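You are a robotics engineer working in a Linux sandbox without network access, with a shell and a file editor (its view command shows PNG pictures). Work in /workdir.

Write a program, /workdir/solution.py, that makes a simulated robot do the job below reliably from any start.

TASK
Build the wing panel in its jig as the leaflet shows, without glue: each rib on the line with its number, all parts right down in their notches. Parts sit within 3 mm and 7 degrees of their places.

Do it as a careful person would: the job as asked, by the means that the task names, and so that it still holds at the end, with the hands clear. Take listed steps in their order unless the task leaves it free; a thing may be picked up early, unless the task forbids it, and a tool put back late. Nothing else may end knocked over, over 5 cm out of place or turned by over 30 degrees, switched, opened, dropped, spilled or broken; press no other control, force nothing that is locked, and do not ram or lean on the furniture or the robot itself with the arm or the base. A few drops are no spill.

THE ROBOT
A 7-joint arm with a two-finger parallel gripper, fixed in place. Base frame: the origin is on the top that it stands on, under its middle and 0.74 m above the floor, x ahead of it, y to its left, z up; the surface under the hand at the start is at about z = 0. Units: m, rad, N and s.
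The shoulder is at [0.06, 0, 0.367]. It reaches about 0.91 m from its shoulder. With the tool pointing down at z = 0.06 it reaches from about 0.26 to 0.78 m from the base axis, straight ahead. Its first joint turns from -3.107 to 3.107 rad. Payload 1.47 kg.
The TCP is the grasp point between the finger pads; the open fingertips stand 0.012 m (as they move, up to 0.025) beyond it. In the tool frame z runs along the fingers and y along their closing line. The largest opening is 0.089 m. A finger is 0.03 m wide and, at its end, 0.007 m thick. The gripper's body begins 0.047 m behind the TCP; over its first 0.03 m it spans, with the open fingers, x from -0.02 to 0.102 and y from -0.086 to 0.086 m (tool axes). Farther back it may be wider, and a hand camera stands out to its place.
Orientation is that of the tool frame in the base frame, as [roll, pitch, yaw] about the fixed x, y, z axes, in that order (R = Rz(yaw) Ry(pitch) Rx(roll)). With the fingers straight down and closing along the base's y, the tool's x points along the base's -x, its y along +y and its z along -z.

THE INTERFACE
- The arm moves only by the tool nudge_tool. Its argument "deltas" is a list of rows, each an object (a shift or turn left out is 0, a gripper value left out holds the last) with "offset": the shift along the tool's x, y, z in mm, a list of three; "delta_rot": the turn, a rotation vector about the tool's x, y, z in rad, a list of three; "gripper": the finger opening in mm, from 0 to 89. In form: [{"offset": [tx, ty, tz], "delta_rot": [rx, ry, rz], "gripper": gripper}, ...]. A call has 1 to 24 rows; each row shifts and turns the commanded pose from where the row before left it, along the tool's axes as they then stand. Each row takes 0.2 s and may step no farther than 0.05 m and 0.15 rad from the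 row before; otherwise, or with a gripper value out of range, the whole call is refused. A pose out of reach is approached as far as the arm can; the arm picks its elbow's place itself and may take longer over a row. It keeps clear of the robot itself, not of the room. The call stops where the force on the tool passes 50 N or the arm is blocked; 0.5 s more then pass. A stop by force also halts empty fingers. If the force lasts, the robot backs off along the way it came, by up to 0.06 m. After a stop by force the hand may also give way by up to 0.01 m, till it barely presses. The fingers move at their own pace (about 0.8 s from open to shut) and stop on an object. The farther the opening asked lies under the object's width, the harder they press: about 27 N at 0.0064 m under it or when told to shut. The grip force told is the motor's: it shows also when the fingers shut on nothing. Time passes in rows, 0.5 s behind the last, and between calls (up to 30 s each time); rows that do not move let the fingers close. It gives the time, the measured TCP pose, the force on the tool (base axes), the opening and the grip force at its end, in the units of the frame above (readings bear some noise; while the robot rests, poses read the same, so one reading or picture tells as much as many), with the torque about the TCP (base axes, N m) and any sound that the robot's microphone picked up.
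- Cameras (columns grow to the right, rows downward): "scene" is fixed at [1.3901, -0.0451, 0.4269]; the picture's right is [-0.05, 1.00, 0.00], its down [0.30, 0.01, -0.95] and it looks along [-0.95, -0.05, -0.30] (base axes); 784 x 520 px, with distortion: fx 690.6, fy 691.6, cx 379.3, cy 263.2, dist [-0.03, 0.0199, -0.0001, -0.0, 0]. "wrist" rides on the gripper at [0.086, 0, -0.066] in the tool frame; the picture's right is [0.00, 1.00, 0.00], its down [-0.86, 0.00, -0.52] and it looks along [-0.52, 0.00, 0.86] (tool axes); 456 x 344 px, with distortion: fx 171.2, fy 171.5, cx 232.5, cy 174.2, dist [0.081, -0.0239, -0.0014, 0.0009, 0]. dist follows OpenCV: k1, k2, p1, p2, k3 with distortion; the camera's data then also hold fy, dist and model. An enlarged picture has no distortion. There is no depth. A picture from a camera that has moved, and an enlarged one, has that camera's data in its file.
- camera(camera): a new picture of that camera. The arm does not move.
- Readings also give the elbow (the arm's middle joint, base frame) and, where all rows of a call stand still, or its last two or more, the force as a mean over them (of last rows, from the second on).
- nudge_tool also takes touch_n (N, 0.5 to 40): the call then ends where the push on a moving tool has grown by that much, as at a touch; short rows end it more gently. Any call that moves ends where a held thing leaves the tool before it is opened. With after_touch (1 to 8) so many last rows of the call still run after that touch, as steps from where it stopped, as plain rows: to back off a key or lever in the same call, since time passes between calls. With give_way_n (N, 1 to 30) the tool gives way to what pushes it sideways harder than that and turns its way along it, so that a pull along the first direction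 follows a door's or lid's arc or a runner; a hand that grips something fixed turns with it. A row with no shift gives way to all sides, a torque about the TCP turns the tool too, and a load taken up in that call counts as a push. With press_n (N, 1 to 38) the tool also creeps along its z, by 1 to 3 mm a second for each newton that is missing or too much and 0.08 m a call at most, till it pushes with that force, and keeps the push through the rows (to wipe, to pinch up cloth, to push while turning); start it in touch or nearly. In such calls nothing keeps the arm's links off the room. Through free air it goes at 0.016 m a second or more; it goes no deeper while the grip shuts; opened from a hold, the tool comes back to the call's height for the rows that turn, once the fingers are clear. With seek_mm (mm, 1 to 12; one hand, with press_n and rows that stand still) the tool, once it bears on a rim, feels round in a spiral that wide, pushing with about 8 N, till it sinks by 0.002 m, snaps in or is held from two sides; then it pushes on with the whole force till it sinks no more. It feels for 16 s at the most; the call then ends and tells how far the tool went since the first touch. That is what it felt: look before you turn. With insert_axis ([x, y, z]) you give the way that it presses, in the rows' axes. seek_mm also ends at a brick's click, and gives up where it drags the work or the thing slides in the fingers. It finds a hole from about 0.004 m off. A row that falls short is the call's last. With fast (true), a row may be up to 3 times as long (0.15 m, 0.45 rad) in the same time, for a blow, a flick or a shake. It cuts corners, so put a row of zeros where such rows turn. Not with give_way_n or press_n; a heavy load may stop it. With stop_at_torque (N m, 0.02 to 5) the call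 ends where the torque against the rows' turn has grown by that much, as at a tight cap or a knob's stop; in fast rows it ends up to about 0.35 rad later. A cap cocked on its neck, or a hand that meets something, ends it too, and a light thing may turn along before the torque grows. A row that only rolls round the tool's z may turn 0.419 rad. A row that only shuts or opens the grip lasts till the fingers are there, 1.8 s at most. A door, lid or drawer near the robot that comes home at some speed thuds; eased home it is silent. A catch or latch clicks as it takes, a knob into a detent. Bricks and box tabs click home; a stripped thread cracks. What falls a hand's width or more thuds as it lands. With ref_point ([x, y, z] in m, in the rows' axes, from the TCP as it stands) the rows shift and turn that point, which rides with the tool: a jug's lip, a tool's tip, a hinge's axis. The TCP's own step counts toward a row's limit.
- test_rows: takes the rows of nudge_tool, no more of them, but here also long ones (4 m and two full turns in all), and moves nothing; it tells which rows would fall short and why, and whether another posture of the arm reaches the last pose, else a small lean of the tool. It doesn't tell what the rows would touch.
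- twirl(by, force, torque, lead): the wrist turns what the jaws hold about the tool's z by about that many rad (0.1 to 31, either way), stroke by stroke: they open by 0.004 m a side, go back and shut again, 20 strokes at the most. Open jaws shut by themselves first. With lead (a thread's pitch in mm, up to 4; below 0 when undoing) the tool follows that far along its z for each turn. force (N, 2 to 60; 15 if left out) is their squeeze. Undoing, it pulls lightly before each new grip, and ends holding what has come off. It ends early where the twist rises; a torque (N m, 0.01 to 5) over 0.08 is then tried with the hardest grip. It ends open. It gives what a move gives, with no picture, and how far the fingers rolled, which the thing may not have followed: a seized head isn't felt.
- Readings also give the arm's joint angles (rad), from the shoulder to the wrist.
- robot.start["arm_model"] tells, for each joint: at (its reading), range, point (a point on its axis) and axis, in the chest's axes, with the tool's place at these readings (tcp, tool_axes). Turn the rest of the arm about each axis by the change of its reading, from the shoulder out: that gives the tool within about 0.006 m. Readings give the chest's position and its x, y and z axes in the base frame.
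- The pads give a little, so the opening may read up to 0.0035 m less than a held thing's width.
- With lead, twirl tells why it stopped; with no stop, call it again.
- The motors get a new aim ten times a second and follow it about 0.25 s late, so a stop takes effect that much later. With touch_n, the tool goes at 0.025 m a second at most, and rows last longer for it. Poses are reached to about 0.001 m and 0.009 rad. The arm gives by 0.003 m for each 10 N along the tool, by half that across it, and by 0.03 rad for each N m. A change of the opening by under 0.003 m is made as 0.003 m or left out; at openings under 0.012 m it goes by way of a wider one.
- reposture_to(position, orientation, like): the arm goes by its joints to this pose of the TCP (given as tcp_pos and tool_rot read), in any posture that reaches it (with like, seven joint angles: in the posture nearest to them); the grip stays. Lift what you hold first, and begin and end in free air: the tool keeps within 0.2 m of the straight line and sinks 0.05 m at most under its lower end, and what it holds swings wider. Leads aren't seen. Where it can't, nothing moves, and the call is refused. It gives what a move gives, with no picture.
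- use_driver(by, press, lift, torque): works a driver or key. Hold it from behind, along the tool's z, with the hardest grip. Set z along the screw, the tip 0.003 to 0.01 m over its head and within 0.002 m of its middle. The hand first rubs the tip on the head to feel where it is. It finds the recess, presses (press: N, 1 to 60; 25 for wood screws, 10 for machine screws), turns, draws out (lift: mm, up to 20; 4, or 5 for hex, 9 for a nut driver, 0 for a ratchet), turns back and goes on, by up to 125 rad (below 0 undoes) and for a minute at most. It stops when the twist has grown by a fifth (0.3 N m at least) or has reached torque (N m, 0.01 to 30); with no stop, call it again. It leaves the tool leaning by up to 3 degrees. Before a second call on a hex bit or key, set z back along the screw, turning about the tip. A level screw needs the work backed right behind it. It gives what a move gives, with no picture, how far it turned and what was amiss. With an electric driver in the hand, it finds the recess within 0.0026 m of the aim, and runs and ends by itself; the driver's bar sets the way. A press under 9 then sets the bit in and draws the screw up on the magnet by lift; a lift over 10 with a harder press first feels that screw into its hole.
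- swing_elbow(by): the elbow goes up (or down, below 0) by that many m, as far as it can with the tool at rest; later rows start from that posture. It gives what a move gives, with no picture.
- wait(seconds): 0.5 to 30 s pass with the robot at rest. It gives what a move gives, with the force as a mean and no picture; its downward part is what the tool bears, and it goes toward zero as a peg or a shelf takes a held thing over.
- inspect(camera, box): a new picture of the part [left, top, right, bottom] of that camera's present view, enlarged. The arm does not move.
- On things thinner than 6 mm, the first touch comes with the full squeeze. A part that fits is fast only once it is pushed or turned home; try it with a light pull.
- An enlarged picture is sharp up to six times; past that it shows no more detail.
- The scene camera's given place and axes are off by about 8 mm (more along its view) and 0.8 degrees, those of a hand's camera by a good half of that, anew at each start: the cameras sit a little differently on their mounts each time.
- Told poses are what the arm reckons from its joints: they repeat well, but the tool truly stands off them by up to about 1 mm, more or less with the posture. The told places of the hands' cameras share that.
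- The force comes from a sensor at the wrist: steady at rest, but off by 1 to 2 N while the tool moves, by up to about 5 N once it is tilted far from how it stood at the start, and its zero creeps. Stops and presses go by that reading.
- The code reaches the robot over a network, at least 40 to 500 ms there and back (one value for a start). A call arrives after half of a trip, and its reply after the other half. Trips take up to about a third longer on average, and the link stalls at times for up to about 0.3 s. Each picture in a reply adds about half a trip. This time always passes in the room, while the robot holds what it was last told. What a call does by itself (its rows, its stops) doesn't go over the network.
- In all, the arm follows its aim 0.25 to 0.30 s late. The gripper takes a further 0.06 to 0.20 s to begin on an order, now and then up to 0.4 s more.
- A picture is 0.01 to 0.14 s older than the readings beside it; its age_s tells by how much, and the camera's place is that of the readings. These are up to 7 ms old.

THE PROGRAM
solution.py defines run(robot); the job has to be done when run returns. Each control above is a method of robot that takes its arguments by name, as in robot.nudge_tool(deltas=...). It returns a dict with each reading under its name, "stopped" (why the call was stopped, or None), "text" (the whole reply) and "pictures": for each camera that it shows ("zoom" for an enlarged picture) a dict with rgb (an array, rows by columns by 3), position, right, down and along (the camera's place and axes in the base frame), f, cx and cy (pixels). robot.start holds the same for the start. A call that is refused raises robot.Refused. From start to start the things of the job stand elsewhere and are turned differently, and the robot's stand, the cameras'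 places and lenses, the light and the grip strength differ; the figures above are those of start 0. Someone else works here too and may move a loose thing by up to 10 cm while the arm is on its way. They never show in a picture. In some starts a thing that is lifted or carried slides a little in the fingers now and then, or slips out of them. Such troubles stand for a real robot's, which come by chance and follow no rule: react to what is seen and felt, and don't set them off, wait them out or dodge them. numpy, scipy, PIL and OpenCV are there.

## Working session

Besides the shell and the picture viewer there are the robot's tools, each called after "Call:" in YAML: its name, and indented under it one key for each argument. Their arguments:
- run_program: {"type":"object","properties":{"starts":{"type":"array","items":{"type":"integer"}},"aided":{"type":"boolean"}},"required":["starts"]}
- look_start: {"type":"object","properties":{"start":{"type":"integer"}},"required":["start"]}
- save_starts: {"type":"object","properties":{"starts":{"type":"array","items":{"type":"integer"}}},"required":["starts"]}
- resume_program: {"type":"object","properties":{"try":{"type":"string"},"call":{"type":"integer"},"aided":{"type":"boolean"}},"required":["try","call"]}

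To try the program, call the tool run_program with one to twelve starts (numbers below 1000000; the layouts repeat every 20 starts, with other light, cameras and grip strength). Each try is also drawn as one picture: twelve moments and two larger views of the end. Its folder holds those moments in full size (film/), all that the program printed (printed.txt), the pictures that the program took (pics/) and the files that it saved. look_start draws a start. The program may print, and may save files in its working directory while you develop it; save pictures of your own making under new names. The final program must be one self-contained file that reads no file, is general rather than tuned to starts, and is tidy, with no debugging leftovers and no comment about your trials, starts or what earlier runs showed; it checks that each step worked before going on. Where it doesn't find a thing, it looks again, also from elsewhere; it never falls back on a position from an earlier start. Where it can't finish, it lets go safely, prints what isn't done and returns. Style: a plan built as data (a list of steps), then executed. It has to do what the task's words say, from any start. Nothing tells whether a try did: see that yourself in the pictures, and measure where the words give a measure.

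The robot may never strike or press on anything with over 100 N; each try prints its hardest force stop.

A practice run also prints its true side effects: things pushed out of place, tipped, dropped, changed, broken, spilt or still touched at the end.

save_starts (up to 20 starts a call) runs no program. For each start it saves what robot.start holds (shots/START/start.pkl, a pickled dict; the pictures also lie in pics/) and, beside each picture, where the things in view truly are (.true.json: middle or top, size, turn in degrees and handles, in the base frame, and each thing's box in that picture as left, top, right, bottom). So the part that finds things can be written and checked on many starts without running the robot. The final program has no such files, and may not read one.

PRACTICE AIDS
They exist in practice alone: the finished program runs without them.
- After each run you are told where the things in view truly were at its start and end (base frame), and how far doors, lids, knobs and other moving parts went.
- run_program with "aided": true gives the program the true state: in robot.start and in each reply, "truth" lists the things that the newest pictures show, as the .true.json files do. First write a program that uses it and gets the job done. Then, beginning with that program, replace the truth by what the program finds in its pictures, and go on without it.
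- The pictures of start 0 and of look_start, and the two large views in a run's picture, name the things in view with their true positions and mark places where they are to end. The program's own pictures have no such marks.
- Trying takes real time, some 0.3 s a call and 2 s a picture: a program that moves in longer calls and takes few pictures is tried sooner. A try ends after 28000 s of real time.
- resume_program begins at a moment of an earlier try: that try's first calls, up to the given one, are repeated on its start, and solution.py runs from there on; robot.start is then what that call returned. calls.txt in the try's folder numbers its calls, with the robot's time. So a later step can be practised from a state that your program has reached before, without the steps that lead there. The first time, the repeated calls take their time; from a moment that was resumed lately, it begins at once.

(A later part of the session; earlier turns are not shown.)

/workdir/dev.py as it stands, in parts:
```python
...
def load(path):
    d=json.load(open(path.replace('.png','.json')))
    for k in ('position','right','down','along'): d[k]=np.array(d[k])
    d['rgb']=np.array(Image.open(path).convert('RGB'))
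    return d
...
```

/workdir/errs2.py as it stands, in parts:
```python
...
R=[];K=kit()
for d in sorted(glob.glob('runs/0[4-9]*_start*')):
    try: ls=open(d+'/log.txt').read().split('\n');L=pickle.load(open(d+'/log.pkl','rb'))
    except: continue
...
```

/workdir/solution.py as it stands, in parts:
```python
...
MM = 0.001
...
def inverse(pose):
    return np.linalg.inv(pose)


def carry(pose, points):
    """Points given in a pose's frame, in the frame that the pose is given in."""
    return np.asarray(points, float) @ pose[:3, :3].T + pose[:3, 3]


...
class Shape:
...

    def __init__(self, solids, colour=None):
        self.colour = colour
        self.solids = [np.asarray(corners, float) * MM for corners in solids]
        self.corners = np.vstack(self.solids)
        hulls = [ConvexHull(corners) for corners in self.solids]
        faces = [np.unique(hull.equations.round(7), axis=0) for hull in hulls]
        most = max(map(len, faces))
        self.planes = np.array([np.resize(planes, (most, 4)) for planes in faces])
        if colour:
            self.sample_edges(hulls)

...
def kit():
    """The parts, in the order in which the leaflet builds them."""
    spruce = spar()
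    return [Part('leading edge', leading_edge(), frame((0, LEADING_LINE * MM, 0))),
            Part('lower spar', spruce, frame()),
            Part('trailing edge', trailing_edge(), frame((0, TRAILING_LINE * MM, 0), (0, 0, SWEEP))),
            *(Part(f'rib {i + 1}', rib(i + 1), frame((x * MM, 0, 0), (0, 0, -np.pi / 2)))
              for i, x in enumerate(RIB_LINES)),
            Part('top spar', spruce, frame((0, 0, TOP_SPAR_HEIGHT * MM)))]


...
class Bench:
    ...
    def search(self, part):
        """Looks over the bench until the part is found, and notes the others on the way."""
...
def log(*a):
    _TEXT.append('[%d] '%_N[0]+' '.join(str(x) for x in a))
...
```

Call:
run_program:
  starts: [200,201,202,203,204,205,206,207,208,209]

```text
start 200: the program ran to its end; ended at 606 s after 424 calls; force stops 0; side effects: none; picture: runs/061_start200/film.png
truly, at the start (base frame, m): leading edge middle [0.612, -0.005, 0.019], turned 135.0 degrees; trailing edge middle [0.536, -0.081, 0.018], turned 135.0 degrees; spruce spar middle [0.587, -0.031, 0.016], turned 135.0 degrees; spruce spar middle [0.561, -0.056, 0.016], turned 135.0 degrees; wing rib middle [0.616, -0.374, 0.019], turned 132.0 degrees; wing rib middle [0.296, 0.087, 0.019], turned 157.0 degrees; wing rib middle [0.643, -0.396, 0.019], turned 132.0 degrees; wing rib middle [0.577, -0.318, 0.019], turned 132.0 degrees; wing rib middle [0.237, 0.121, 0.019], turned 157.0 degrees; wing rib middle [0.604, -0.339, 0.019], turned 132.0 degrees; wing rib middle [0.333, 0.087, 0.019], turned 157.0 degrees; wing rib middle [0.272, 0.116, 0.019], turned 157.0 degrees; stick rest middle [0.574, -0.043, 0.006], turned 135.0 degrees; rib holder middle [0.287, 0.107, 0.007],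 turned 157.0 degrees; leaflet middle [0.272, -0.337, 0.133], turned 138.0 degrees
truly, at the end (base frame, m): leading edge middle [0.476, -0.111, 0.019], turned 135.0 degrees; trailing edge middle [0.379, -0.209, 0.018], turned 127.0 degrees; spruce spar middle [0.445, -0.142, 0.033], turned 135.0 degrees; spruce spar middle [0.445, -0.141, 0.016], turned 135.0 degrees; wing rib middle [0.524, -0.271, 0.025], turned 135.0 degrees; wing rib middle [0.497, -0.239, 0.025], turned 135.0 degrees; wing rib middle [0.469, -0.208, 0.025], turned 135.0 degrees; wing rib middle [0.441, -0.176, 0.025], turned 135.0 degrees; wing rib middle [0.413, -0.144, 0.025], turned 135.0 degrees; wing rib middle [0.386, -0.113, 0.025], turned 135.0 degrees; wing rib middle [0.358, -0.081, 0.025], turned 135.0 degrees; wing rib middle [0.33, -0.049, 0.025], turned 135.0 degrees; leaflet middle [0.272, -0.337, 0.133], turned 138.0 degrees; rib holder middle [0.62, -0.352, 0.007], turned 132.0 degrees; stick rest middle [0.574, -0.043, 0.006], turned 135.0 degrees; rib holder middle [0.288, 0.107, 0.007], turned 157.0 degrees
The wing panel is built.

start 201: the program ran to its end; ended at 608 s after 437 calls; force stops 0; side effects: none; picture: runs/061_start201/film.png
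truly, at the start (base frame, m): leading edge middle [0.586, 0.026, 0.019], turned 135.0 degrees; trailing edge middle [0.51, -0.051, 0.018], turned 135.0 degrees; spruce spar middle [0.56, 0.001, 0.016], turned 135.0 degrees; spruce spar middle [0.535, -0.025, 0.016], turned 135.0 degrees; wing rib middle [0.659, -0.343, 0.019], turned 134.0 degrees; wing rib middle [0.212, 0.026, 0.019], turned 105.0 degrees; wing rib middle [0.686, -0.363, 0.019], turned 134.0 degrees; wing rib middle [0.618, -0.288, 0.019], turned 134.0 degrees; wing rib middle [0.202, 0.094, 0.019], turned 105.0 degrees; wing rib middle [0.646, -0.308, 0.019], turned 134.0 degrees; wing rib middle [0.235, -0.003, 0.019], turned 105.0 degrees; wing rib middle [0.22, 0.063, 0.019], turned 105.0 degrees; leaflet middle [0.225, -0.338, 0.133], turned 133.0 degrees; glue bottle middle [0.403, -0.615, 0.088], turned 155.0 degrees; rib holder middle [0.66, -0.318, 0.007], turned 134.0 degrees
truly, at the end (base frame, m): leading edge middle [0.475, -0.111, 0.019], turned 135.0 degrees; trailing edge middle [0.378, -0.208, 0.018], turned 127.0 degrees; spruce spar middle [0.444, -0.141, 0.033], turned 135.0 degrees; spruce spar middle [0.445, -0.141, 0.016], turned 135.0 degrees; wing rib middle [0.523, -0.271, 0.025], turned 135.0 degrees; wing rib middle [0.496, -0.24, 0.025], turned 135.0 degrees; wing rib middle [0.468, -0.208, 0.025], turned 135.0 degrees; wing rib middle [0.441, -0.176, 0.025], turned 135.0 degrees; wing rib middle [0.413, -0.144, 0.025], turned 135.0 degrees; wing rib middle [0.385, -0.112, 0.025], turned 135.0 degrees; wing rib middle [0.358, -0.08, 0.025], turned 135.0 degrees; wing rib middle [0.33, -0.048, 0.025], turned 135.0 degrees; leaflet middle [0.225, -0.338, 0.133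], turned 133.0 degrees; stick rest middle [0.548, -0.012, 0.006], turned 135.0 degrees; rib holder middle [0.223, 0.043, 0.007], turned 105.0 degrees; rib holder middle [0.661, -0.319, 0.007], turned 133.0 degrees
The wing panel is built.

start 202: the program ran to its end; ended at 535 s after 424 calls; force stops 0; side effects: none; picture: runs/061_start202/film.png
truly, at the start (base frame, m): leading edge middle [0.536, -0.01, 0.019], turned 136.0 degrees; trailing edge middle [0.46, -0.087, 0.018], turned 136.0 degrees; spruce spar middle [0.511, -0.036, 0.016], turned 136.0 degrees; spruce spar middle [0.486, -0.061, 0.016], turned 136.0 degrees; wing rib middle [0.628, -0.37, 0.019], turned 137.0 degrees; wing rib middle [0.222, 0.007, 0.019], turned 128.0 degrees; wing rib middle [0.657, -0.389, 0.019], turned 137.0 degrees; wing rib middle [0.584, -0.318, 0.019], turned 137.0 degrees; wing rib middle [0.187, 0.066, 0.019], turned 128.0 degrees; wing rib middle [0.613, -0.337, 0.019], turned 137.0 degrees; wing rib middle [0.255, -0.01, 0.019], turned 128.0 degrees; wing rib middle [0.215, 0.045, 0.019], turned 128.0 degrees; stick rest middle [0.498, -0.048, 0.006], turned 136.0 degrees; rib holder middle [0.224, 0.03, 0.007], turned 128.0 degrees
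truly, at the end (base frame, m): leading edge middle [0.441, -0.147, 0.019], turned 135.0 degrees; trailing edge middle [0.343, -0.244, 0.018], turned 127.0 degrees; spruce spar middle [0.41, -0.177, 0.033], turned 135.0 degrees; spruce spar middle [0.41, -0.177, 0.016], turned 135.0 degrees; wing rib middle [0.488, -0.307, 0.025], turned 135.0 degrees; wing rib middle [0.461, -0.275, 0.025], turned 135.0 degrees; wing rib middle [0.433, -0.243, 0.025], turned 135.0 degrees; wing rib middle [0.406, -0.211, 0.025], turned 135.0 degrees; wing rib middle [0.378, -0.18, 0.025], turned 135.0 degrees; wing rib middle [0.35, -0.148, 0.025], turned 135.0 degrees; wing rib middle [0.323, -0.116, 0.025], turned 135.0 degrees; wing rib middle [0.295, -0.085, 0.025], turned 135.0 degrees; leaflet middle [0.19, -0.407, 0.133], turned 137.0 degrees; stick rest middle [0.498, -0.048, 0.006], turned 136.0 degrees; rib holder middle [0.226, 0.028, 0.007], turned 129.0 degrees; rib holder middle [0.628, -0.346, 0.007], turned 138.0 degrees
The wing panel is built.

start 203: the program ran to its end; ended at 570 s after 450 calls; force stops 0; side effects: none; picture: runs/061_start203/film.png
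truly, at the start (base frame, m): leading edge middle [0.419, -0.196, 0.019], turned -21.0 degrees; trailing edge middle [0.577, -0.135, 0.018], turned 138.0 degrees; spruce spar middle [0.625, -0.081, 0.016], turned 138.0 degrees; spruce spar middle [0.601, -0.108, 0.016], turned 138.0 degrees; wing rib middle [0.664, -0.4, 0.019], turned 140.0 degrees; wing rib middle [0.348, 0.056, 0.019], turned 139.0 degrees; wing rib middle [0.694, -0.418, 0.019], turned 140.0 degrees; wing rib middle [0.618, -0.35, 0.019], turned 140.0 degrees; wing rib middle [0.303, 0.107, 0.019], turned 139.0 degrees; wing rib middle [0.648, -0.367, 0.019], turned 140.0 degrees; wing rib middle [0.383, 0.045, 0.019], turned 139.0 degrees; wing rib middle [0.334, 0.091, 0.019], turned 139.0 degrees; leaflet middle [0.269, -0.391, 0.133], turned 125.0 degrees; glue bottle middle [0.439, -0.65, 0.088], turned 155.0 degrees
truly, at the end (base frame, m): leading edge middle [0.512, -0.147, 0.019], turned 135.0 degrees; trailing edge middle [0.414, -0.244, 0.018], turned 127.0 degrees; spruce spar middle [0.482, -0.177, 0.033], turned 135.0 degrees; spruce spar middle [0.481, -0.177, 0.016], turned 135.0 degrees; wing rib middle [0.559, -0.307, 0.025], turned 135.0 degrees; wing rib middle [0.532, -0.275, 0.025], turned 135.0 degrees; wing rib middle [0.504, -0.243, 0.025], turned 135.0 degrees; wing rib middle [0.477, -0.211, 0.025], turned 135.0 degrees; wing rib middle [0.449, -0.18, 0.025], turned 135.0 degrees; wing rib middle [0.422, -0.147, 0.025], turned 135.0 degrees; wing rib middle [0.394, -0.116, 0.025], turned 135.0 degrees; wing rib middle [0.367, -0.084, 0.025], turned 135.0 degrees; leaflet middle [0.269, -0.391, 0.133], turned 125.0 degrees; stick rest middle [0.613, -0.095,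 0.006], turned 138.0 degrees; rib holder middle [0.669, -0.381, 0.007], turned 138.0 degrees; rib holder middle [0.35, 0.075, 0.007], turned 138.0 degrees
The wing panel is built.

start 204: the program ran to its end; ended at 600 s after 456 calls; force stops 0; side effects: none; picture: runs/061_start204/film.png
truly, at the start (base frame, m): leading edge middle [0.638, -0.041, 0.016], turned -54.0 degrees; trailing edge middle [0.527, -0.086, 0.018], turned 132.0 degrees; spruce spar middle [0.58, -0.037, 0.016], turned 132.0 degrees; spruce spar middle [0.553, -0.062, 0.016], turned 132.0 degrees; wing rib middle [0.648, -0.413, 0.019], turned 134.0 degrees; wing rib middle [0.317, 0.065, 0.019], turned 145.0 degrees; wing rib middle [0.675, -0.434, 0.019], turned 134.0 degrees; wing rib middle [0.606, -0.359, 0.019], turned 134.0 degrees; wing rib middle [0.267, 0.112, 0.019], turned 145.0 degrees; wing rib middle [0.634, -0.379, 0.019], turned 134.0 degrees; wing rib middle [0.353, 0.058, 0.019], turned 145.0 degrees; wing rib middle [0.299, 0.099, 0.019], turned 145.0 degrees; stick rest middle [0.567, -0.05, 0.006], turned 132.0 degrees; leaflet middle [0.249, -0.384, 0.133], turned 132.0 degrees; rib holder middle [0.649, -0.389, 0.007], turned 134.0 degrees; rib holder middle [0.312, 0.088, 0.007], turned 145.0 degrees
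truly, at the end (base frame, m): leading edge middle [0.511, -0.147, 0.019], turned 135.0 degrees; trailing edge middle [0.414, -0.244, 0.018], turned 127.0 degrees; spruce spar middle [0.482, -0.177, 0.033], turned 135.0 degrees; spruce spar middle [0.481, -0.177, 0.016], turned 135.0 degrees; wing rib middle [0.56, -0.306, 0.025], turned 135.0 degrees; wing rib middle [0.532, -0.274, 0.025], turned 135.0 degrees; wing rib middle [0.504, -0.243, 0.025], turned 135.0 degrees; wing rib middle [0.477, -0.211, 0.025], turned 135.0 degrees; wing rib middle [0.449, -0.179, 0.025], turned 135.0 degrees; wing rib middle [0.422, -0.147, 0.025], turned 135.0 degrees; wing rib middle [0.394, -0.115, 0.025], turned 135.0 degrees; wing rib middle [0.366, -0.083, 0.025], turned 135.0 degrees; leaflet middle [0.249, -0.384, 0.133], turned 132.0 degrees; rib holder middle [0.65, -0.39, 0.007], turned 134.0 degrees; stick rest middle [0.567, -0.05, 0.006], turned 132.0 degrees; glue bottle middle [0.439, -0.65, 0.088], turned 155.0 degrees
Trying to seat the trailing edge: stopped in row 4: the held thing left the tool; the commanded pose is now the measured one.
Trying to seat the rib 5: stopped in row 6: the held thing left the tool; the commanded pose is now the measured one.
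The wing panel is built.

start 205: the program ran to its end; ended at 559 s after 452 calls; force stops 0; side effects: none; picture: runs/061_start205/film.png
truly, at the start (base frame, m): leading edge middle [0.576, 0.027, 0.019], turned 133.0 degrees; trailing edge middle [0.497, -0.047, 0.018], turned 133.0 degrees; spruce spar middle [0.55, 0.002, 0.016], turned 133.0 degrees; spruce spar middle [0.524, -0.022, 0.016], turned 133.0 degrees; wing rib middle [0.641, -0.348, 0.019], turned 135.0 degrees; wing rib middle [0.303, 0.118, 0.019], turned 111.0 degrees; wing rib middle [0.669, -0.368, 0.019], turned 135.0 degrees; wing rib middle [0.599, -0.294, 0.019], turned 135.0 degrees; wing rib middle [0.288, 0.185, 0.019], turned 111.0 degrees; wing rib middle [0.628, -0.314, 0.019], turned 135.0 degrees; wing rib middle [0.329, 0.092, 0.019], turned 111.0 degrees; wing rib middle [0.308, 0.157, 0.019], turned 111.0 degrees; leaflet middle [0.225, -0.371, 0.133], turned 136.0 degrees; rib holder middle [0.642, -0.323, 0.007], turned 135.0 degrees; glue bottle middle [0.403, -0.615, 0.088], turned 155.0 degrees; stick rest middle [0.537, -0.01, 0.006], turned 133.0 degrees
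truly, at the end (base frame, m): leading edge middle [0.476, -0.112, 0.019], turned 135.0 degrees; trailing edge middle [0.379, -0.209, 0.018], turned 127.0 degrees; spruce spar middle [0.447, -0.142, 0.033], turned 135.0 degrees; spruce spar middle [0.445, -0.141, 0.016], turned 135.0 degrees; wing rib middle [0.525, -0.271, 0.025], turned 135.0 degrees; wing rib middle [0.497, -0.239, 0.025], turned 135.0 degrees; wing rib middle [0.47, -0.207, 0.025], turned 135.0 degrees; wing rib middle [0.442, -0.176, 0.025], turned 135.0 degrees; wing rib middle [0.414, -0.144, 0.025], turned 135.0 degrees; wing rib middle [0.386, -0.113, 0.025], turned 135.0 degrees; wing rib middle [0.358, -0.081, 0.025], turned 135.0 degrees; wing rib middle [0.331, -0.049, 0.025], turned 135.0 degrees; leaflet middle [0.225, -0.371, 0.133], turned 136.0 degrees; stick rest middle [0.537, -0.01, 0.006], turned 133.0 degrees; rib holder middle [0.644, -0.325, 0.007], turned 135.0 degrees; glue bottle middle [0.403, -0.615, 0.088], turned 155.0 degrees
The wing panel is built.

start 206: the program ran to its end; ended at 528 s after 425 calls; force stops 0; side effects: none; picture: runs/061_start206/film.png
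truly, at the start (base frame, m): leading edge middle [0.554, -0.035, 0.019], turned 133.0 degrees; trailing edge middle [0.475, -0.108, 0.018], turned 133.0 degrees; spruce spar middle [0.528, -0.059, 0.016], turned 133.0 degrees; spruce spar middle [0.502, -0.084, 0.016], turned 133.0 degrees; wing rib middle [0.603, -0.386, 0.019], turned 135.0 degrees; wing rib middle [0.226, 0.002, 0.019], turned 133.0 degrees; wing rib middle [0.631, -0.406, 0.019], turned 135.0 degrees; wing rib middle [0.561, -0.331, 0.019], turned 135.0 degrees; wing rib middle [0.186, 0.058, 0.019], turned 133.0 degrees; wing rib middle [0.589, -0.351, 0.019], turned 135.0 degrees; wing rib middle [0.26, -0.013, 0.019], turned 133.0 degrees; wing rib middle [0.216, 0.039, 0.019], turned 133.0 degrees; stick rest middle [0.515, -0.071, 0.006], turned 133.0 degrees; rib holder middle [0.226, 0.025, 0.007], turned 133.0 degrees; leaflet middle [0.231, -0.406, 0.133], turned 134.0 degrees; rib holder middle [0.603, -0.361, 0.007], turned 135.0 degrees
truly, at the end (base frame, m): leading edge middle [0.441, -0.147, 0.019], turned 135.0 degrees; trailing edge middle [0.344, -0.244, 0.018], turned 127.0 degrees; spruce spar middle [0.411, -0.176, 0.033], turned 135.0 degrees; spruce spar middle [0.41, -0.176, 0.016], turned 135.0 degrees; wing rib middle [0.489, -0.306, 0.025], turned 135.0 degrees; wing rib middle [0.462, -0.274, 0.025], turned 135.0 degrees; wing rib middle [0.434, -0.242, 0.025], turned 135.0 degrees; wing rib middle [0.406, -0.21, 0.025], turned 135.0 degrees; wing rib middle [0.379, -0.179, 0.025], turned 135.0 degrees; wing rib middle [0.351, -0.147, 0.025], turned 135.0 degrees; wing rib middle [0.323, -0.115, 0.025], turned 135.0 degrees; wing rib middle [0.296, -0.083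, 0.025], turned 135.0 degrees; leaflet middle [0.231, -0.406, 0.133], turned 134.0 degrees; stick rest middle [0.515, -0.071, 0.006], turned 133.0 degrees; rib holder middle [0.605, -0.362, 0.007], turned 135.0 degrees; rib holder middle [0.226, 0.024, 0.007], turned 133.0 degrees
The wing panel is built.

start 207: the program ran to its end; ended at 652 s after 444 calls; force stops 0; side effects: none; picture: runs/061_start207/film.png
truly, at the start (base frame, m): leading edge middle [0.645, -0.037, 0.019], turned 136.0 degrees; trailing edge middle [0.569, -0.114, 0.018], turned 136.0 degrees; spruce spar middle [0.62, -0.063, 0.016], turned 136.0 degrees; spruce spar middle [0.594, -0.089, 0.016], turned 136.0 degrees; wing rib middle [0.682, -0.389, 0.019], turned 135.0 degrees; wing rib middle [0.257, 0.036, 0.019], turned 106.0 degrees; wing rib middle [0.71, -0.409, 0.019], turned 135.0 degrees; wing rib middle [0.64, -0.334, 0.019], turned 135.0 degrees; wing rib middle [0.247, 0.104, 0.019], turned 106.0 degrees; wing rib middle [0.668, -0.354, 0.019], turned 135.0 degrees; wing rib middle [0.281, 0.008, 0.019], turned 106.0 degrees; wing rib middle [0.265, 0.074, 0.019], turned 106.0 degrees; leaflet middle [0.282, -0.371, 0.133], turned 139.0 degrees; stick rest middle [0.607, -0.076, 0.006], turned 136.0 degrees; rib holder middle [0.267, 0.057, 0.007], turned 106.0 degrees
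truly, at the end (base frame, m): leading edge middle [0.511, -0.146, 0.019], turned 135.0 degrees; trailing edge middle [0.414, -0.244, 0.018], turned 127.0 degrees; spruce spar middle [0.482, -0.176, 0.033], turned 135.0 degrees; spruce spar middle [0.481, -0.177, 0.016], turned 135.0 degrees; wing rib middle [0.56, -0.305, 0.025], turned 135.0 degrees; wing rib middle [0.532, -0.274, 0.025], turned 135.0 degrees; wing rib middle [0.505, -0.242, 0.025], turned 135.0 degrees; wing rib middle [0.477, -0.211, 0.025], turned 135.0 degrees; wing rib middle [0.449, -0.179, 0.025], turned 135.0 degrees; wing rib middle [0.421, -0.147, 0.025], turned 135.0 degrees; wing rib middle [0.393, -0.115, 0.025], turned 135.0 degrees; wing rib middle [0.365, -0.084, 0.025], turned 135.0 degrees; leaflet middle [0.282, -0.371, 0.133], turned 139.0 degrees; stick rest middle [0.607, -0.076, 0.006], turned 136.0 degrees; rib holder middle [0.683, -0.364, 0.007], turned 136.0 degrees; rib holder middle [0.267, 0.057, 0.007], turned 106.0 degrees
The wing panel is built.

start 208: the program ran to its end; ended at 535 s after 432 calls; force stops 0; side effects: none; picture: runs/061_start208/film.png
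truly, at the start (base frame, m): leading edge middle [0.631, -0.041, 0.019], turned 135.0 degrees; trailing edge middle [0.555, -0.117, 0.018], turned 135.0 degrees; spruce spar middle [0.606, -0.066, 0.016], turned 135.0 degrees; spruce spar middle [0.58, -0.092, 0.016], turned 135.0 degrees; wing rib middle [0.678, -0.388, 0.019], turned 136.0 degrees; wing rib middle [0.244, -0.025, 0.019], turned 131.0 degrees; wing rib middle [0.707, -0.408, 0.019], turned 136.0 degrees; wing rib middle [0.635, -0.334, 0.019], turned 136.0 degrees; wing rib middle [0.206, 0.032, 0.019], turned 131.0 degrees; wing rib middle [0.664, -0.354, 0.019], turned 136.0 degrees; wing rib middle [0.277, -0.042, 0.019], turned 131.0 degrees; wing rib middle [0.235, 0.012, 0.019], turned 131.0 degrees; rib holder middle [0.244, -0.003, 0.007], turned 131.0 degrees; stick rest middle [0.593, -0.079, 0.006], turned 135.0 degrees
truly, at the end (base frame, m): leading edge middle [0.511, -0.146, 0.019], turned 135.0 degrees; trailing edge middle [0.414, -0.243, 0.018], turned 127.0 degrees; spruce spar middle [0.482, -0.176, 0.033], turned 135.0 degrees; spruce spar middle [0.481, -0.176, 0.016], turned 135.0 degrees; wing rib middle [0.56, -0.306, 0.025], turned 135.0 degrees; wing rib middle [0.532, -0.274, 0.025], turned 135.0 degrees; wing rib middle [0.505, -0.242, 0.025], turned 135.0 degrees; wing rib middle [0.477, -0.21, 0.025], turned 135.0 degrees; wing rib middle [0.449, -0.179, 0.025], turned 135.0 degrees; wing rib middle [0.422, -0.147, 0.025], turned 135.0 degrees; wing rib middle [0.394, -0.115, 0.025], turned 135.0 degrees; wing rib middle [0.367, -0.083, 0.025], turned 135.0 degrees; leaflet middle [0.302, -0.36, 0.133], turned 134.0 degrees; stick rest middle [0.593, -0.079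, 0.006], turned 135.0 degrees; rib holder middle [0.245, -0.003, 0.007], turned 131.0 degrees; rib holder middle [0.681, -0.366, 0.007], turned 135.0 degrees
The wing panel is built.

start 209: the program ran to its end; ended at 629 s after 447 calls; force stops 0; side effects: none; picture: runs/061_start209/film.png
truly, at the start (base frame, m): leading edge middle [0.587, -0.045, 0.007], turned 133.0 degrees; trailing edge middle [0.454, -0.091, 0.018], turned 132.0 degrees; spruce spar middle [0.508, -0.043, 0.016], turned 132.0 degrees; spruce spar middle [0.481, -0.067, 0.016], turned 132.0 degrees; wing rib middle [0.541, -0.379, 0.019], turned 134.0 degrees; wing rib middle [0.27, 0.099, 0.019], turned 113.0 degrees; wing rib middle [0.569, -0.399, 0.019], turned 134.0 degrees; wing rib middle [0.5, -0.324, 0.019], turned 134.0 degrees; wing rib middle [0.251, 0.165, 0.019], turned 113.0 degrees; wing rib middle [0.528, -0.344, 0.019], turned 134.0 degrees; wing rib middle [0.296, 0.073, 0.019], turned 113.0 degrees; wing rib middle [0.273, 0.137, 0.019], turned 113.0 degrees; stick rest middle [0.494, -0.055, 0.006], turned 132.0 degrees; rib holder middle [0.277, 0.12, 0.007], turned 113.0 degrees; rib holder middle [0.542, -0.354, 0.007], turned 134.0 degrees
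truly, at the end (base frame, m): leading edge middle [0.405, -0.112, 0.019], turned 135.0 degrees; trailing edge middle [0.308, -0.209, 0.018], turned 127.0 degrees; spruce spar middle [0.375, -0.141, 0.033], turned 135.0 degrees; spruce spar middle [0.375, -0.141, 0.016], turned 135.0 degrees; wing rib middle [0.454, -0.271, 0.025], turned 135.0 degrees; wing rib middle [0.426, -0.239, 0.025], turned 135.0 degrees; wing rib middle [0.399, -0.208, 0.025], turned 135.0 degrees; wing rib middle [0.371, -0.176, 0.025], turned 135.0 degrees; wing rib middle [0.343, -0.144, 0.025], turned 135.0 degrees; wing rib middle [0.316, -0.112, 0.025], turned 135.0 degrees; wing rib middle [0.288, -0.08, 0.025], turned 135.0 degrees; wing rib middle [0.26, -0.049, 0.025], turned 135.0 degrees; leaflet middle [0.202, -0.353, 0.133], turned 136.0 degrees; stick rest middle [0.497, -0.054, 0.006], turned 133.0 degrees; rib holder middle [0.546, -0.357, 0.007], turned 133.0 degrees; rib holder middle [0.279, 0.117, 0.007], turned 112.0 degrees
The wing panel is built.
```

```bash
cd /workdir; ls runs/061_start200 | head -20; grep -c JAM runs/061_*/log.txt; grep -h TROUBLE runs/061_*/log.txt; sed -i "s#runs/0\[4-9\]\*_start\*#runs/06[1-9]_start*#" errs.py errs2.py; timeout 200 python3 errs.py; timeout 200 python3 errs2.py | tail -4
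```

```text
calls.txt
film
film.png
log.pkl
log.txt
pics
printed.txt
solution.py
runs/061_start200/log.txt:0
runs/061_start201/log.txt:0
runs/061_start202/log.txt:0
runs/061_start203/log.txt:1
runs/061_start204/log.txt:0
runs/061_start205/log.txt:0
runs/061_start206/log.txt:0
runs/061_start207/log.txt:0
runs/061_start208/log.txt:0
runs/061_start209/log.txt:0
[127] TROUBLE stopped in row 4: the held thing left the tool; the commanded pose is now the measured one
[292] TROUBLE stopped in row 6: the held thing left the tool; the commanded pose is now the measured one
80
u,v err mean [-0.07332226  0.0099903 ] sd [0.32975971 0.52526525]
inhand x -0.07183098591549296 0.5632358969912974 seated x 0.18450704225352113 0.5717893553152377
corr [0.44357299 0.18893847] 0.4074813122398586
[[-0.7 -0.1 12.3 -0.7 -0.2  1. ]
 [-0.6 -0.6 11.3  0.5  1.1  3. ]
 [-0.4 -0.4 10.2  0.5  0.8  6. ]
 [-0.8 -0.6 11.3  0.2  0.1  3. ]
 [-0.7 -1.   6.9 -0.2  1.4  4. ]
 [ 0.  -1.   4.2 -0.6  0.1  1. ]
 [-0.2  0.2 11.2 -0.5 -0.9  2. ]
 [-0.1 -0.4 11.2  0.3  0.1  3. ]
 [-0.2  0.1 11.   0.1  0.3  6. ]]
a b LEx LEy TEx TEy spv ribx riby ribyaw eu ev
[ 0.7   0.2  -0.41 -0.25 -0.21 -0.02  0.11 -0.09 -0.67 -1.41 -0.11 -0.04]
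[[ 1.    0.4   0.28 -0.22  0.11  0.37  0.17 -0.53 -0.52 -0.23  0.19  0.28]
 [ 0.4   1.   -0.35 -0.26  0.27  0.68 -0.25  0.08  0.5   0.42  0.67 -0.18]]
```

View /workdir/runs/061_start204/film.png

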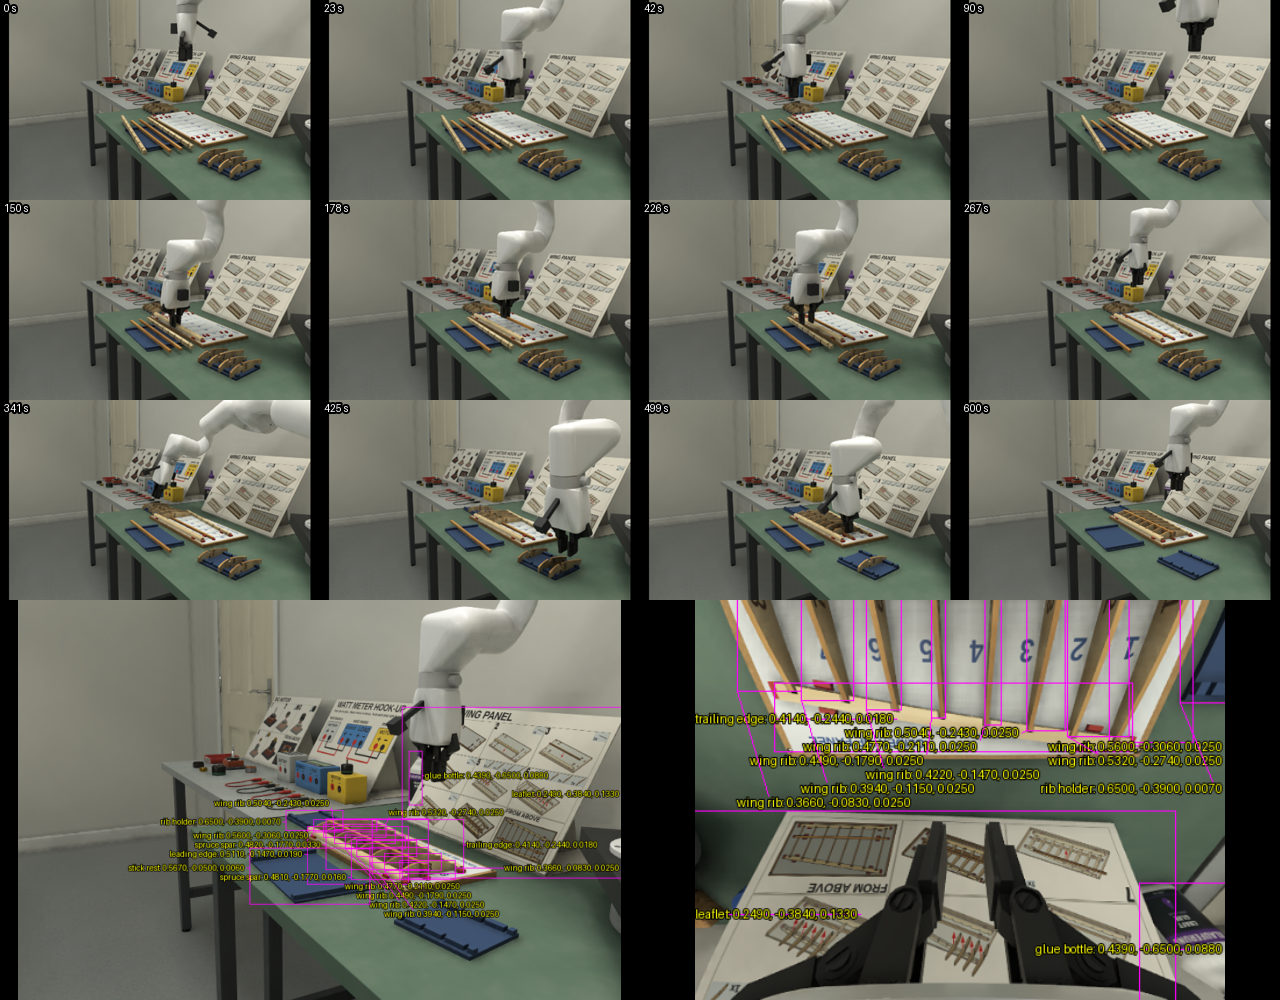

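```bash
cd /workdir && cat > top.py <<'E'
import glob,re,numpy as np,pickle,sys
from solution import *
K=kit()
for d in sorted(glob.glob('runs/0[4-9]*_start*')):
    try: ls=open(d+'/log.txt').read().split('\n');L=pickle.load(open(d+'/log.pkl','rb'))
    except: continue
    if L['jig'] is None or any(p is None for p in L['parts'].values()): continue
    c=lambda n:carry(inverse(L['jig']),L['parts'][n][:3,3])/MM
    if abs(c('top spar')[1])>5: continue
    i=max(k for k,l in enumerate(ls) if l.endswith('] top spar'))
    g=lambda key:[re.sub(r'\s+',' ',l.split(key)[1]) for l in ls[i:] if key in l][-1:]
    print(d[5:].ljust(13),'top %5.1f low %5.1f'%(c('top spar')[0],c('lower spar')[0]),g('in hand'),g('over top spar'))
E
timeout 200 python3 top.py; cat shots/100/*scene*.true.json 2>/dev/null | head -c 600; ls shots/100 shots/100/pics | head
```

```text
044_start36   top   1.0 low  -0.1 [' 0.95 0 0 [ 0.2 -0. -0.2 -0. 0.3 -0. ]'] [' 0.97 0.82 1.4']
044_start37   top  -0.5 low  -0.1 [' 0.95 0 0 [ 0.2 0. -0.4 0. 3.5 -0. ]'] [' 0.93 0.83 1.9']
044_start38   top   1.2 low  -0.6 [' 0.96 0 0 [ 0.2 0. 0.2 0. -22.9 0. ]'] [' 0.97 0.92 1.3']
044_start40   top   0.3 low  -0.4 [' 0.89 0 0 [ 0.2 0. 0.3 0. 20.8 0. ]'] [' 0.98 0.96 2.6']
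044_start41   top  -0.2 low  -0.4 [' 0.93 0 0 [ 0. 0. -0.3 0. 0.7 -0. ]'] [' 0.99 0.86 1.5']
044_start42   top  -0.4 low  -0.5 [' 0.95 0 0 [ 0.1 0. -0.5 0. 4.8 0. ]'] [' 0.95 0.85 2.0']
044_start43   top  -0.5 low  -0.3 [' 0.96 0 0 [-0. 0. -0.6 0. -1.4 0. ]'] [' 0.93 0.88 1.5']
044_start44   top  -0.1 low   0.1 [' 0.97 0 0 [ 0. -0. 0. -0. 0.9 0. ]'] [' 0.98 0.93 1.5']
044_start54   top  -1.0 low  -0.9 [' 0.94 0 0 [ 0. 0. 0.3 0. -0.2 0. ]'] [' 0.99 0.88 1.4']
050_start45   top  -0.2 low  -0.6 [' 0.92 0 0 [ 0.4 -0. -0.5 -0. 0.2 -0. ]'] [' 0.96 0.82 1.2']
050_start46   top  -0.5 low   0.4 [' 0.92 0 0 [ 0.2 -0. 0.2 -0. -1. 0. ]'] [' 0.92 0.81 1.8']
050_start47   top  -0.9 low   0.3 [' 0.97 0 0 [ 0.1 0. 0.1 0. -0.8 0. ]'] [' 0.93 0.69 1.9']
050_start49   top  -0.8 low  -0.5 [' 0.97 0 0 [ 0.1 -0. 0.1 -0. -0.9 0. ]'] [' 0.99 0.88 1.8']
050_start51   top  -1.3 low  -0.5 [' 0.97 0 0 [-0.1 -0. -1.8 -0. 0.6 0. ]'] [' 0.97 0.91 1.3']
050_start52   top  -0.7 low  -0.6 [' 0.71 0 0 [ 0. -0. 0.8 -0. -0.1 -0. ]'] [' 0.85 0.78 2.5']
050_start53   top   0.0 low  -0.0 [' 0.97 0 0 [ 0.1 0. -0.3 0. -2. -0. ]'] [' 0.94 0.68 1.7']
058_start143  top  -0.7 low  -0.2 [' 0.96 0 0 [-0.1 -0. -0.2 -0. -0.8 0. ]'] [' 0.99 0.85 0.5']
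058_start161  top  -0.8 low  -0.2 [' 0.91 0 0 [ 0. 0. -1.4 0. 5.4 -0. ]'] [' 0.92 0.86 1.2']
058_start167  top  -1.0 low  -0.5 [' 0.97 0 0 [ 0.1 0. -0.1 0. -1.1 0. ]'] [' 0.91 0.84 1.1']
058_start179  top   0.3 low  -0.8 [' 0.91 0 0 [-0.1 -0. -0.6 -0. 1.7 -0. ]'] [' 0.95 0.87 1.4']
058_start193  top   0.8 low  -0.4 [' 0.87 0 0 [ 0.1 0. -0.9 0. -5.8 -0. ]'] [' 0.98 0.88 0.4']
058_start48   top  -0.5 low   0.0 [' 0.94 0 0 [ 0.3 -0. -0.5 -0. -2.3 0. ]'] [' 0.93 0.83 1.2']
058_start50   top   0.2 low   0.5 [' 0.94 0 0 [ 0.3 0. -0.2 0. -2.7 0. ]'] [' 0.97 0.88 1.5']
058_start55   top  -1.6 low  -0.3 [' 0.87 0 0 [ 0.2 0. -0.6 0. -0.9 0. ]'] [' 0.94 0.85 1.3']
061_start200  top  -0.2 low   0.1 [' 0.94 0 0 [ 0. -0. -0.2 -0. -2. 0. ]'] [' 0.99 0.94 1.6']
061_start201  top   1.0 low   0.2 [' 0.78 0 0 [ 0.2 -0. 0.8 -0. 5.5 -0. ]'] [' 0.94 0.87 1.1']
061_start202  top   0.4 low  -0.2 [' 0.91 0 0 [ 0.1 -0. 0.1 -0. -0.8 0. ]'] [' 0.96 0.85 1.1']
061_start203  top  -1.1 low  -0.7 [' 0.93 0 0 [-0.2 0. -0.9 0. 1.1 -0. ]'] [' 0.97 0.87 1.4']
061_start204  top  -1.6 low  -0.6 [' 0.88 0 0 [-0.1 0. -0.4 0. -1.7 -0. ]'] [' 0.94 0.88 0.3']
061_start205  top  -0.1 low  -0.7 [' 0.92 0 0 [-0.2 -0. -0.7 -0. -2.6 -0. ]'] [' 0.97 0.87 1.6']
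061_start206  top   0.2 low   0.0 [' 0.94 0 0 [-0.1 0. -0.7 0. -1.2 0. ]'] [' 0.92 0.81 1.6']
061_start207  top   0.0 low  -0.2 [' 0.95 0 0 [ 0.2 -0. -0.2 -0. -2.4 -0. ]'] [' 0.97 0.91 1.2']
061_start208  top  -0.7 low  -0.3 [' 0.95 0 0 [-0.2 -0. -0.6 -0. -0.5 0. ]'] [' 0.94 0.87 1.2']
061_start209  top   1.2 low   0.1 [' 0.93 0 0 [-0.3 0. -0.7 0. 0.1 -0. ]'] [' 0.99 0.9 0.4']
shots/100:
pics
start.pkl

shots/100/pics:
000_scene.json
000_scene.png
000_scene.true.json
000_wrist.json
000_wrist.png
```

```bash
cd /workdir && cat > mk_final.py <<'E'
import glob,re,ast,sys
text=''.join(open(f).read() for f in sorted(glob.glob('/workdir/src/[a-z]_*.py')))
text=re.sub(r'(?m)^ *log\(.*\n','',text)
open('/workdir/solution.py','w').write(text)
tree=ast.parse(text)
names=[n.id for n in ast.walk(tree) if isinstance(n,ast.Name) and isinstance(n.ctx,ast.Load)]+[n.attr for n in ast.walk(tree) if isinstance(n,ast.Attribute) and isinstance(n.ctx,ast.Load)]
for n in ast.walk(tree):
    if isinstance(n,(ast.FunctionDef,ast.ClassDef)):
        if n.name not in names and n.name not in('run','__init__'): print('unused def',n.name)
    if isinstance(n,ast.FunctionDef):
        st={x.id for x in ast.walk(n) if isinstance(x,ast.Name) and isinstance(x.ctx,ast.Store)}|{a.arg for a in n.args.args}
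        ld={x.id for x in ast.walk(n) if isinstance(x,ast.Name) and isinstance(x.ctx,ast.Load)}
        if st-ld-{'_','self'}: print('unused in',n.name,st-ld-{'_','self'})
    if isinstance(n,ast.Attribute) and isinstance(n.ctx,ast.Store) and n.attr not in names: print('unused attr',n.attr)
for n in tree.body:
    if isinstance(n,ast.Assign):
        for t in n.targets:
            if isinstance(t,ast.Name) and t.id not in names: print('unused const',t.id)
L=text.split('\n');print(len(L),'lines; longest',max(map(len,L)),'; over 100:',sum(len(l)>100 for l in L))
print([ (i+1,l) for i,l in enumerate(L) if re.search(r'\blog\b|truth|open\(|pickle|TODO|start \d',l)])
E
python3 mk_final.py && python3 -c "import solution"; awk 'length>104{print FILENAME": "FNR": "length": "$0}' solution.py
```

```text
1743 lines; longest 109 ; over 100: 25
[]
solution.py: 1102: 106:         part.pose = upright_if_square(part, seen) if agreed > 0.7 and self.is_vacant(part, seen) else None
solution.py: 1337: 109:         places = np.arange(part.low[0] + 8 * MM, part.high[0] - 8 * MM, 5 * MM) * np.hypot(*part.pose[:2, 0])
solution.py: 1568: 106:         arm.follow([tool @ inverse(stroke[0]) @ arm.aim for tool in stroke[1:]], stride=0.003, touch_n=10)
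solution.py: 1676: 106:             shots += bench.close_ups(carry(bench.jig, [(-0.165, line, 0.01), (0.165, line, 0.01)]), 0.055)
```

```bash
cd /workdir && awk 'length>100{print FNR": "length": "$0}' solution.py; grep -n "print(" solution.py
```

```text
253: 101:             Part('trailing edge', trailing_edge(), frame((0, TRAILING_LINE * MM, 0), (0, 0, SWEEP))),
610: 101:             count = int(max(np.linalg.norm(step[:3]) / stride, np.linalg.norm(step[3:]) / 0.145)) + 1
836: 102:         return self.likeliest(part, [pose @ frame((shift * MM, 0, 0)) for shift in range(-18, 19, 3)])
868: 101:     return max((rolled(part, pose, side * np.pi / 2) for side in sides), key=lambda pose: pose[2, 2])
969: 102:             toward = pointing_down(carry(self.jig, (0, 0.02, 0)), heading_of(self.jig) + turn * np.pi)
1098: 101:         if part.is_spar:            # it may have come to stand on one corner over a notch, or off it
1102: 106:         part.pose = upright_if_square(part, seen) if agreed > 0.7 and self.is_vacant(part, seen) else None
1159: 101:         turned = frame(turn=(lean, 0, 0)) @ pointing_down((0, 0, 0), way) @ frame(turn=(0, pitch, 0))
1166: 103:         tips = box((-7 * MM, 7 * MM), (-self.width / 2, self.width / 2), [fingertip_depth(self.width)])
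1330: 103:         pose = (jig @ ROLLING_PLACE @ frame(turn=(lean, 0, 0)) @ frame(turn=(0, 0, np.pi * (roll > 0)))
1337: 109:         places = np.arange(part.low[0] + 8 * MM, part.high[0] - 8 * MM, 5 * MM) * np.hypot(*part.pose[:2, 0])
1338: 103:         options = plainest_first([axes], balance_point(part), places, PITCHES, np.arange(-5, 6) * 0.04)
1339: 103:         for above in np.array([-5, 0, 2, 5, 10, 14, 18]) * MM if part.is_rib else [0.3 * part.high[2]]:
1412: 102:             height = resting(part, arm.aim @ self.held, STRIP_CLEARANCE).dot(inverse(self.held))[2, 3]
1444: 104:         """Takes the cameras' word for how the part is held; if wary, only where it has plainly slid."""
1453: 103:                 pose, edges = fit(shots, [part.shape], arm.at @ guess, IN_HAND, reaches, bench.known())
1512: 103:         """How far a strip has to go along x of the axes for the fingers to get at its end, or None."""
1556: 101:                 if all(self.can_work_at(part, tool, 0, spare=0) for tool in (stroke[0], stroke[-1])):
1568: 106:         arm.follow([tool @ inverse(stroke[0]) @ arm.aim for tool in stroke[1:]], stride=0.003, touch_n=10)
1581: 102:         stroke = [frame((far * onward + (0, 0, high)) * MM) @ arm.aim for far, high in ROLLING_STROKE]
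1673: 103:         """Checks that the parts that have been seated still sit right, and seats them again if not."""
1676: 106:             shots += bench.close_ups(carry(bench.jig, [(-0.165, line, 0.01), (0.165, line, 0.01)]), 0.055)
1682: 104:                 pose, edges = fit(shots, [part.shape], seat, IN_JIG, (2, 1.5, 1), bench.known(but=part))
1710: 101:     plan = [('find the jig', builder.bench.find_jig), ('measure the jig', builder.bench.measure_jig)]
1713: 103:         plan += [(f'seat the {part.name}', functools.partial(builder.install, part)) for part in parts]
1725:            print(f'Trying to {name}: {trouble}.')
1735:        print('Not done:', '; '.join(name for name, _ in plan) + '.')
1737:        print('The wing panel is built.')
```

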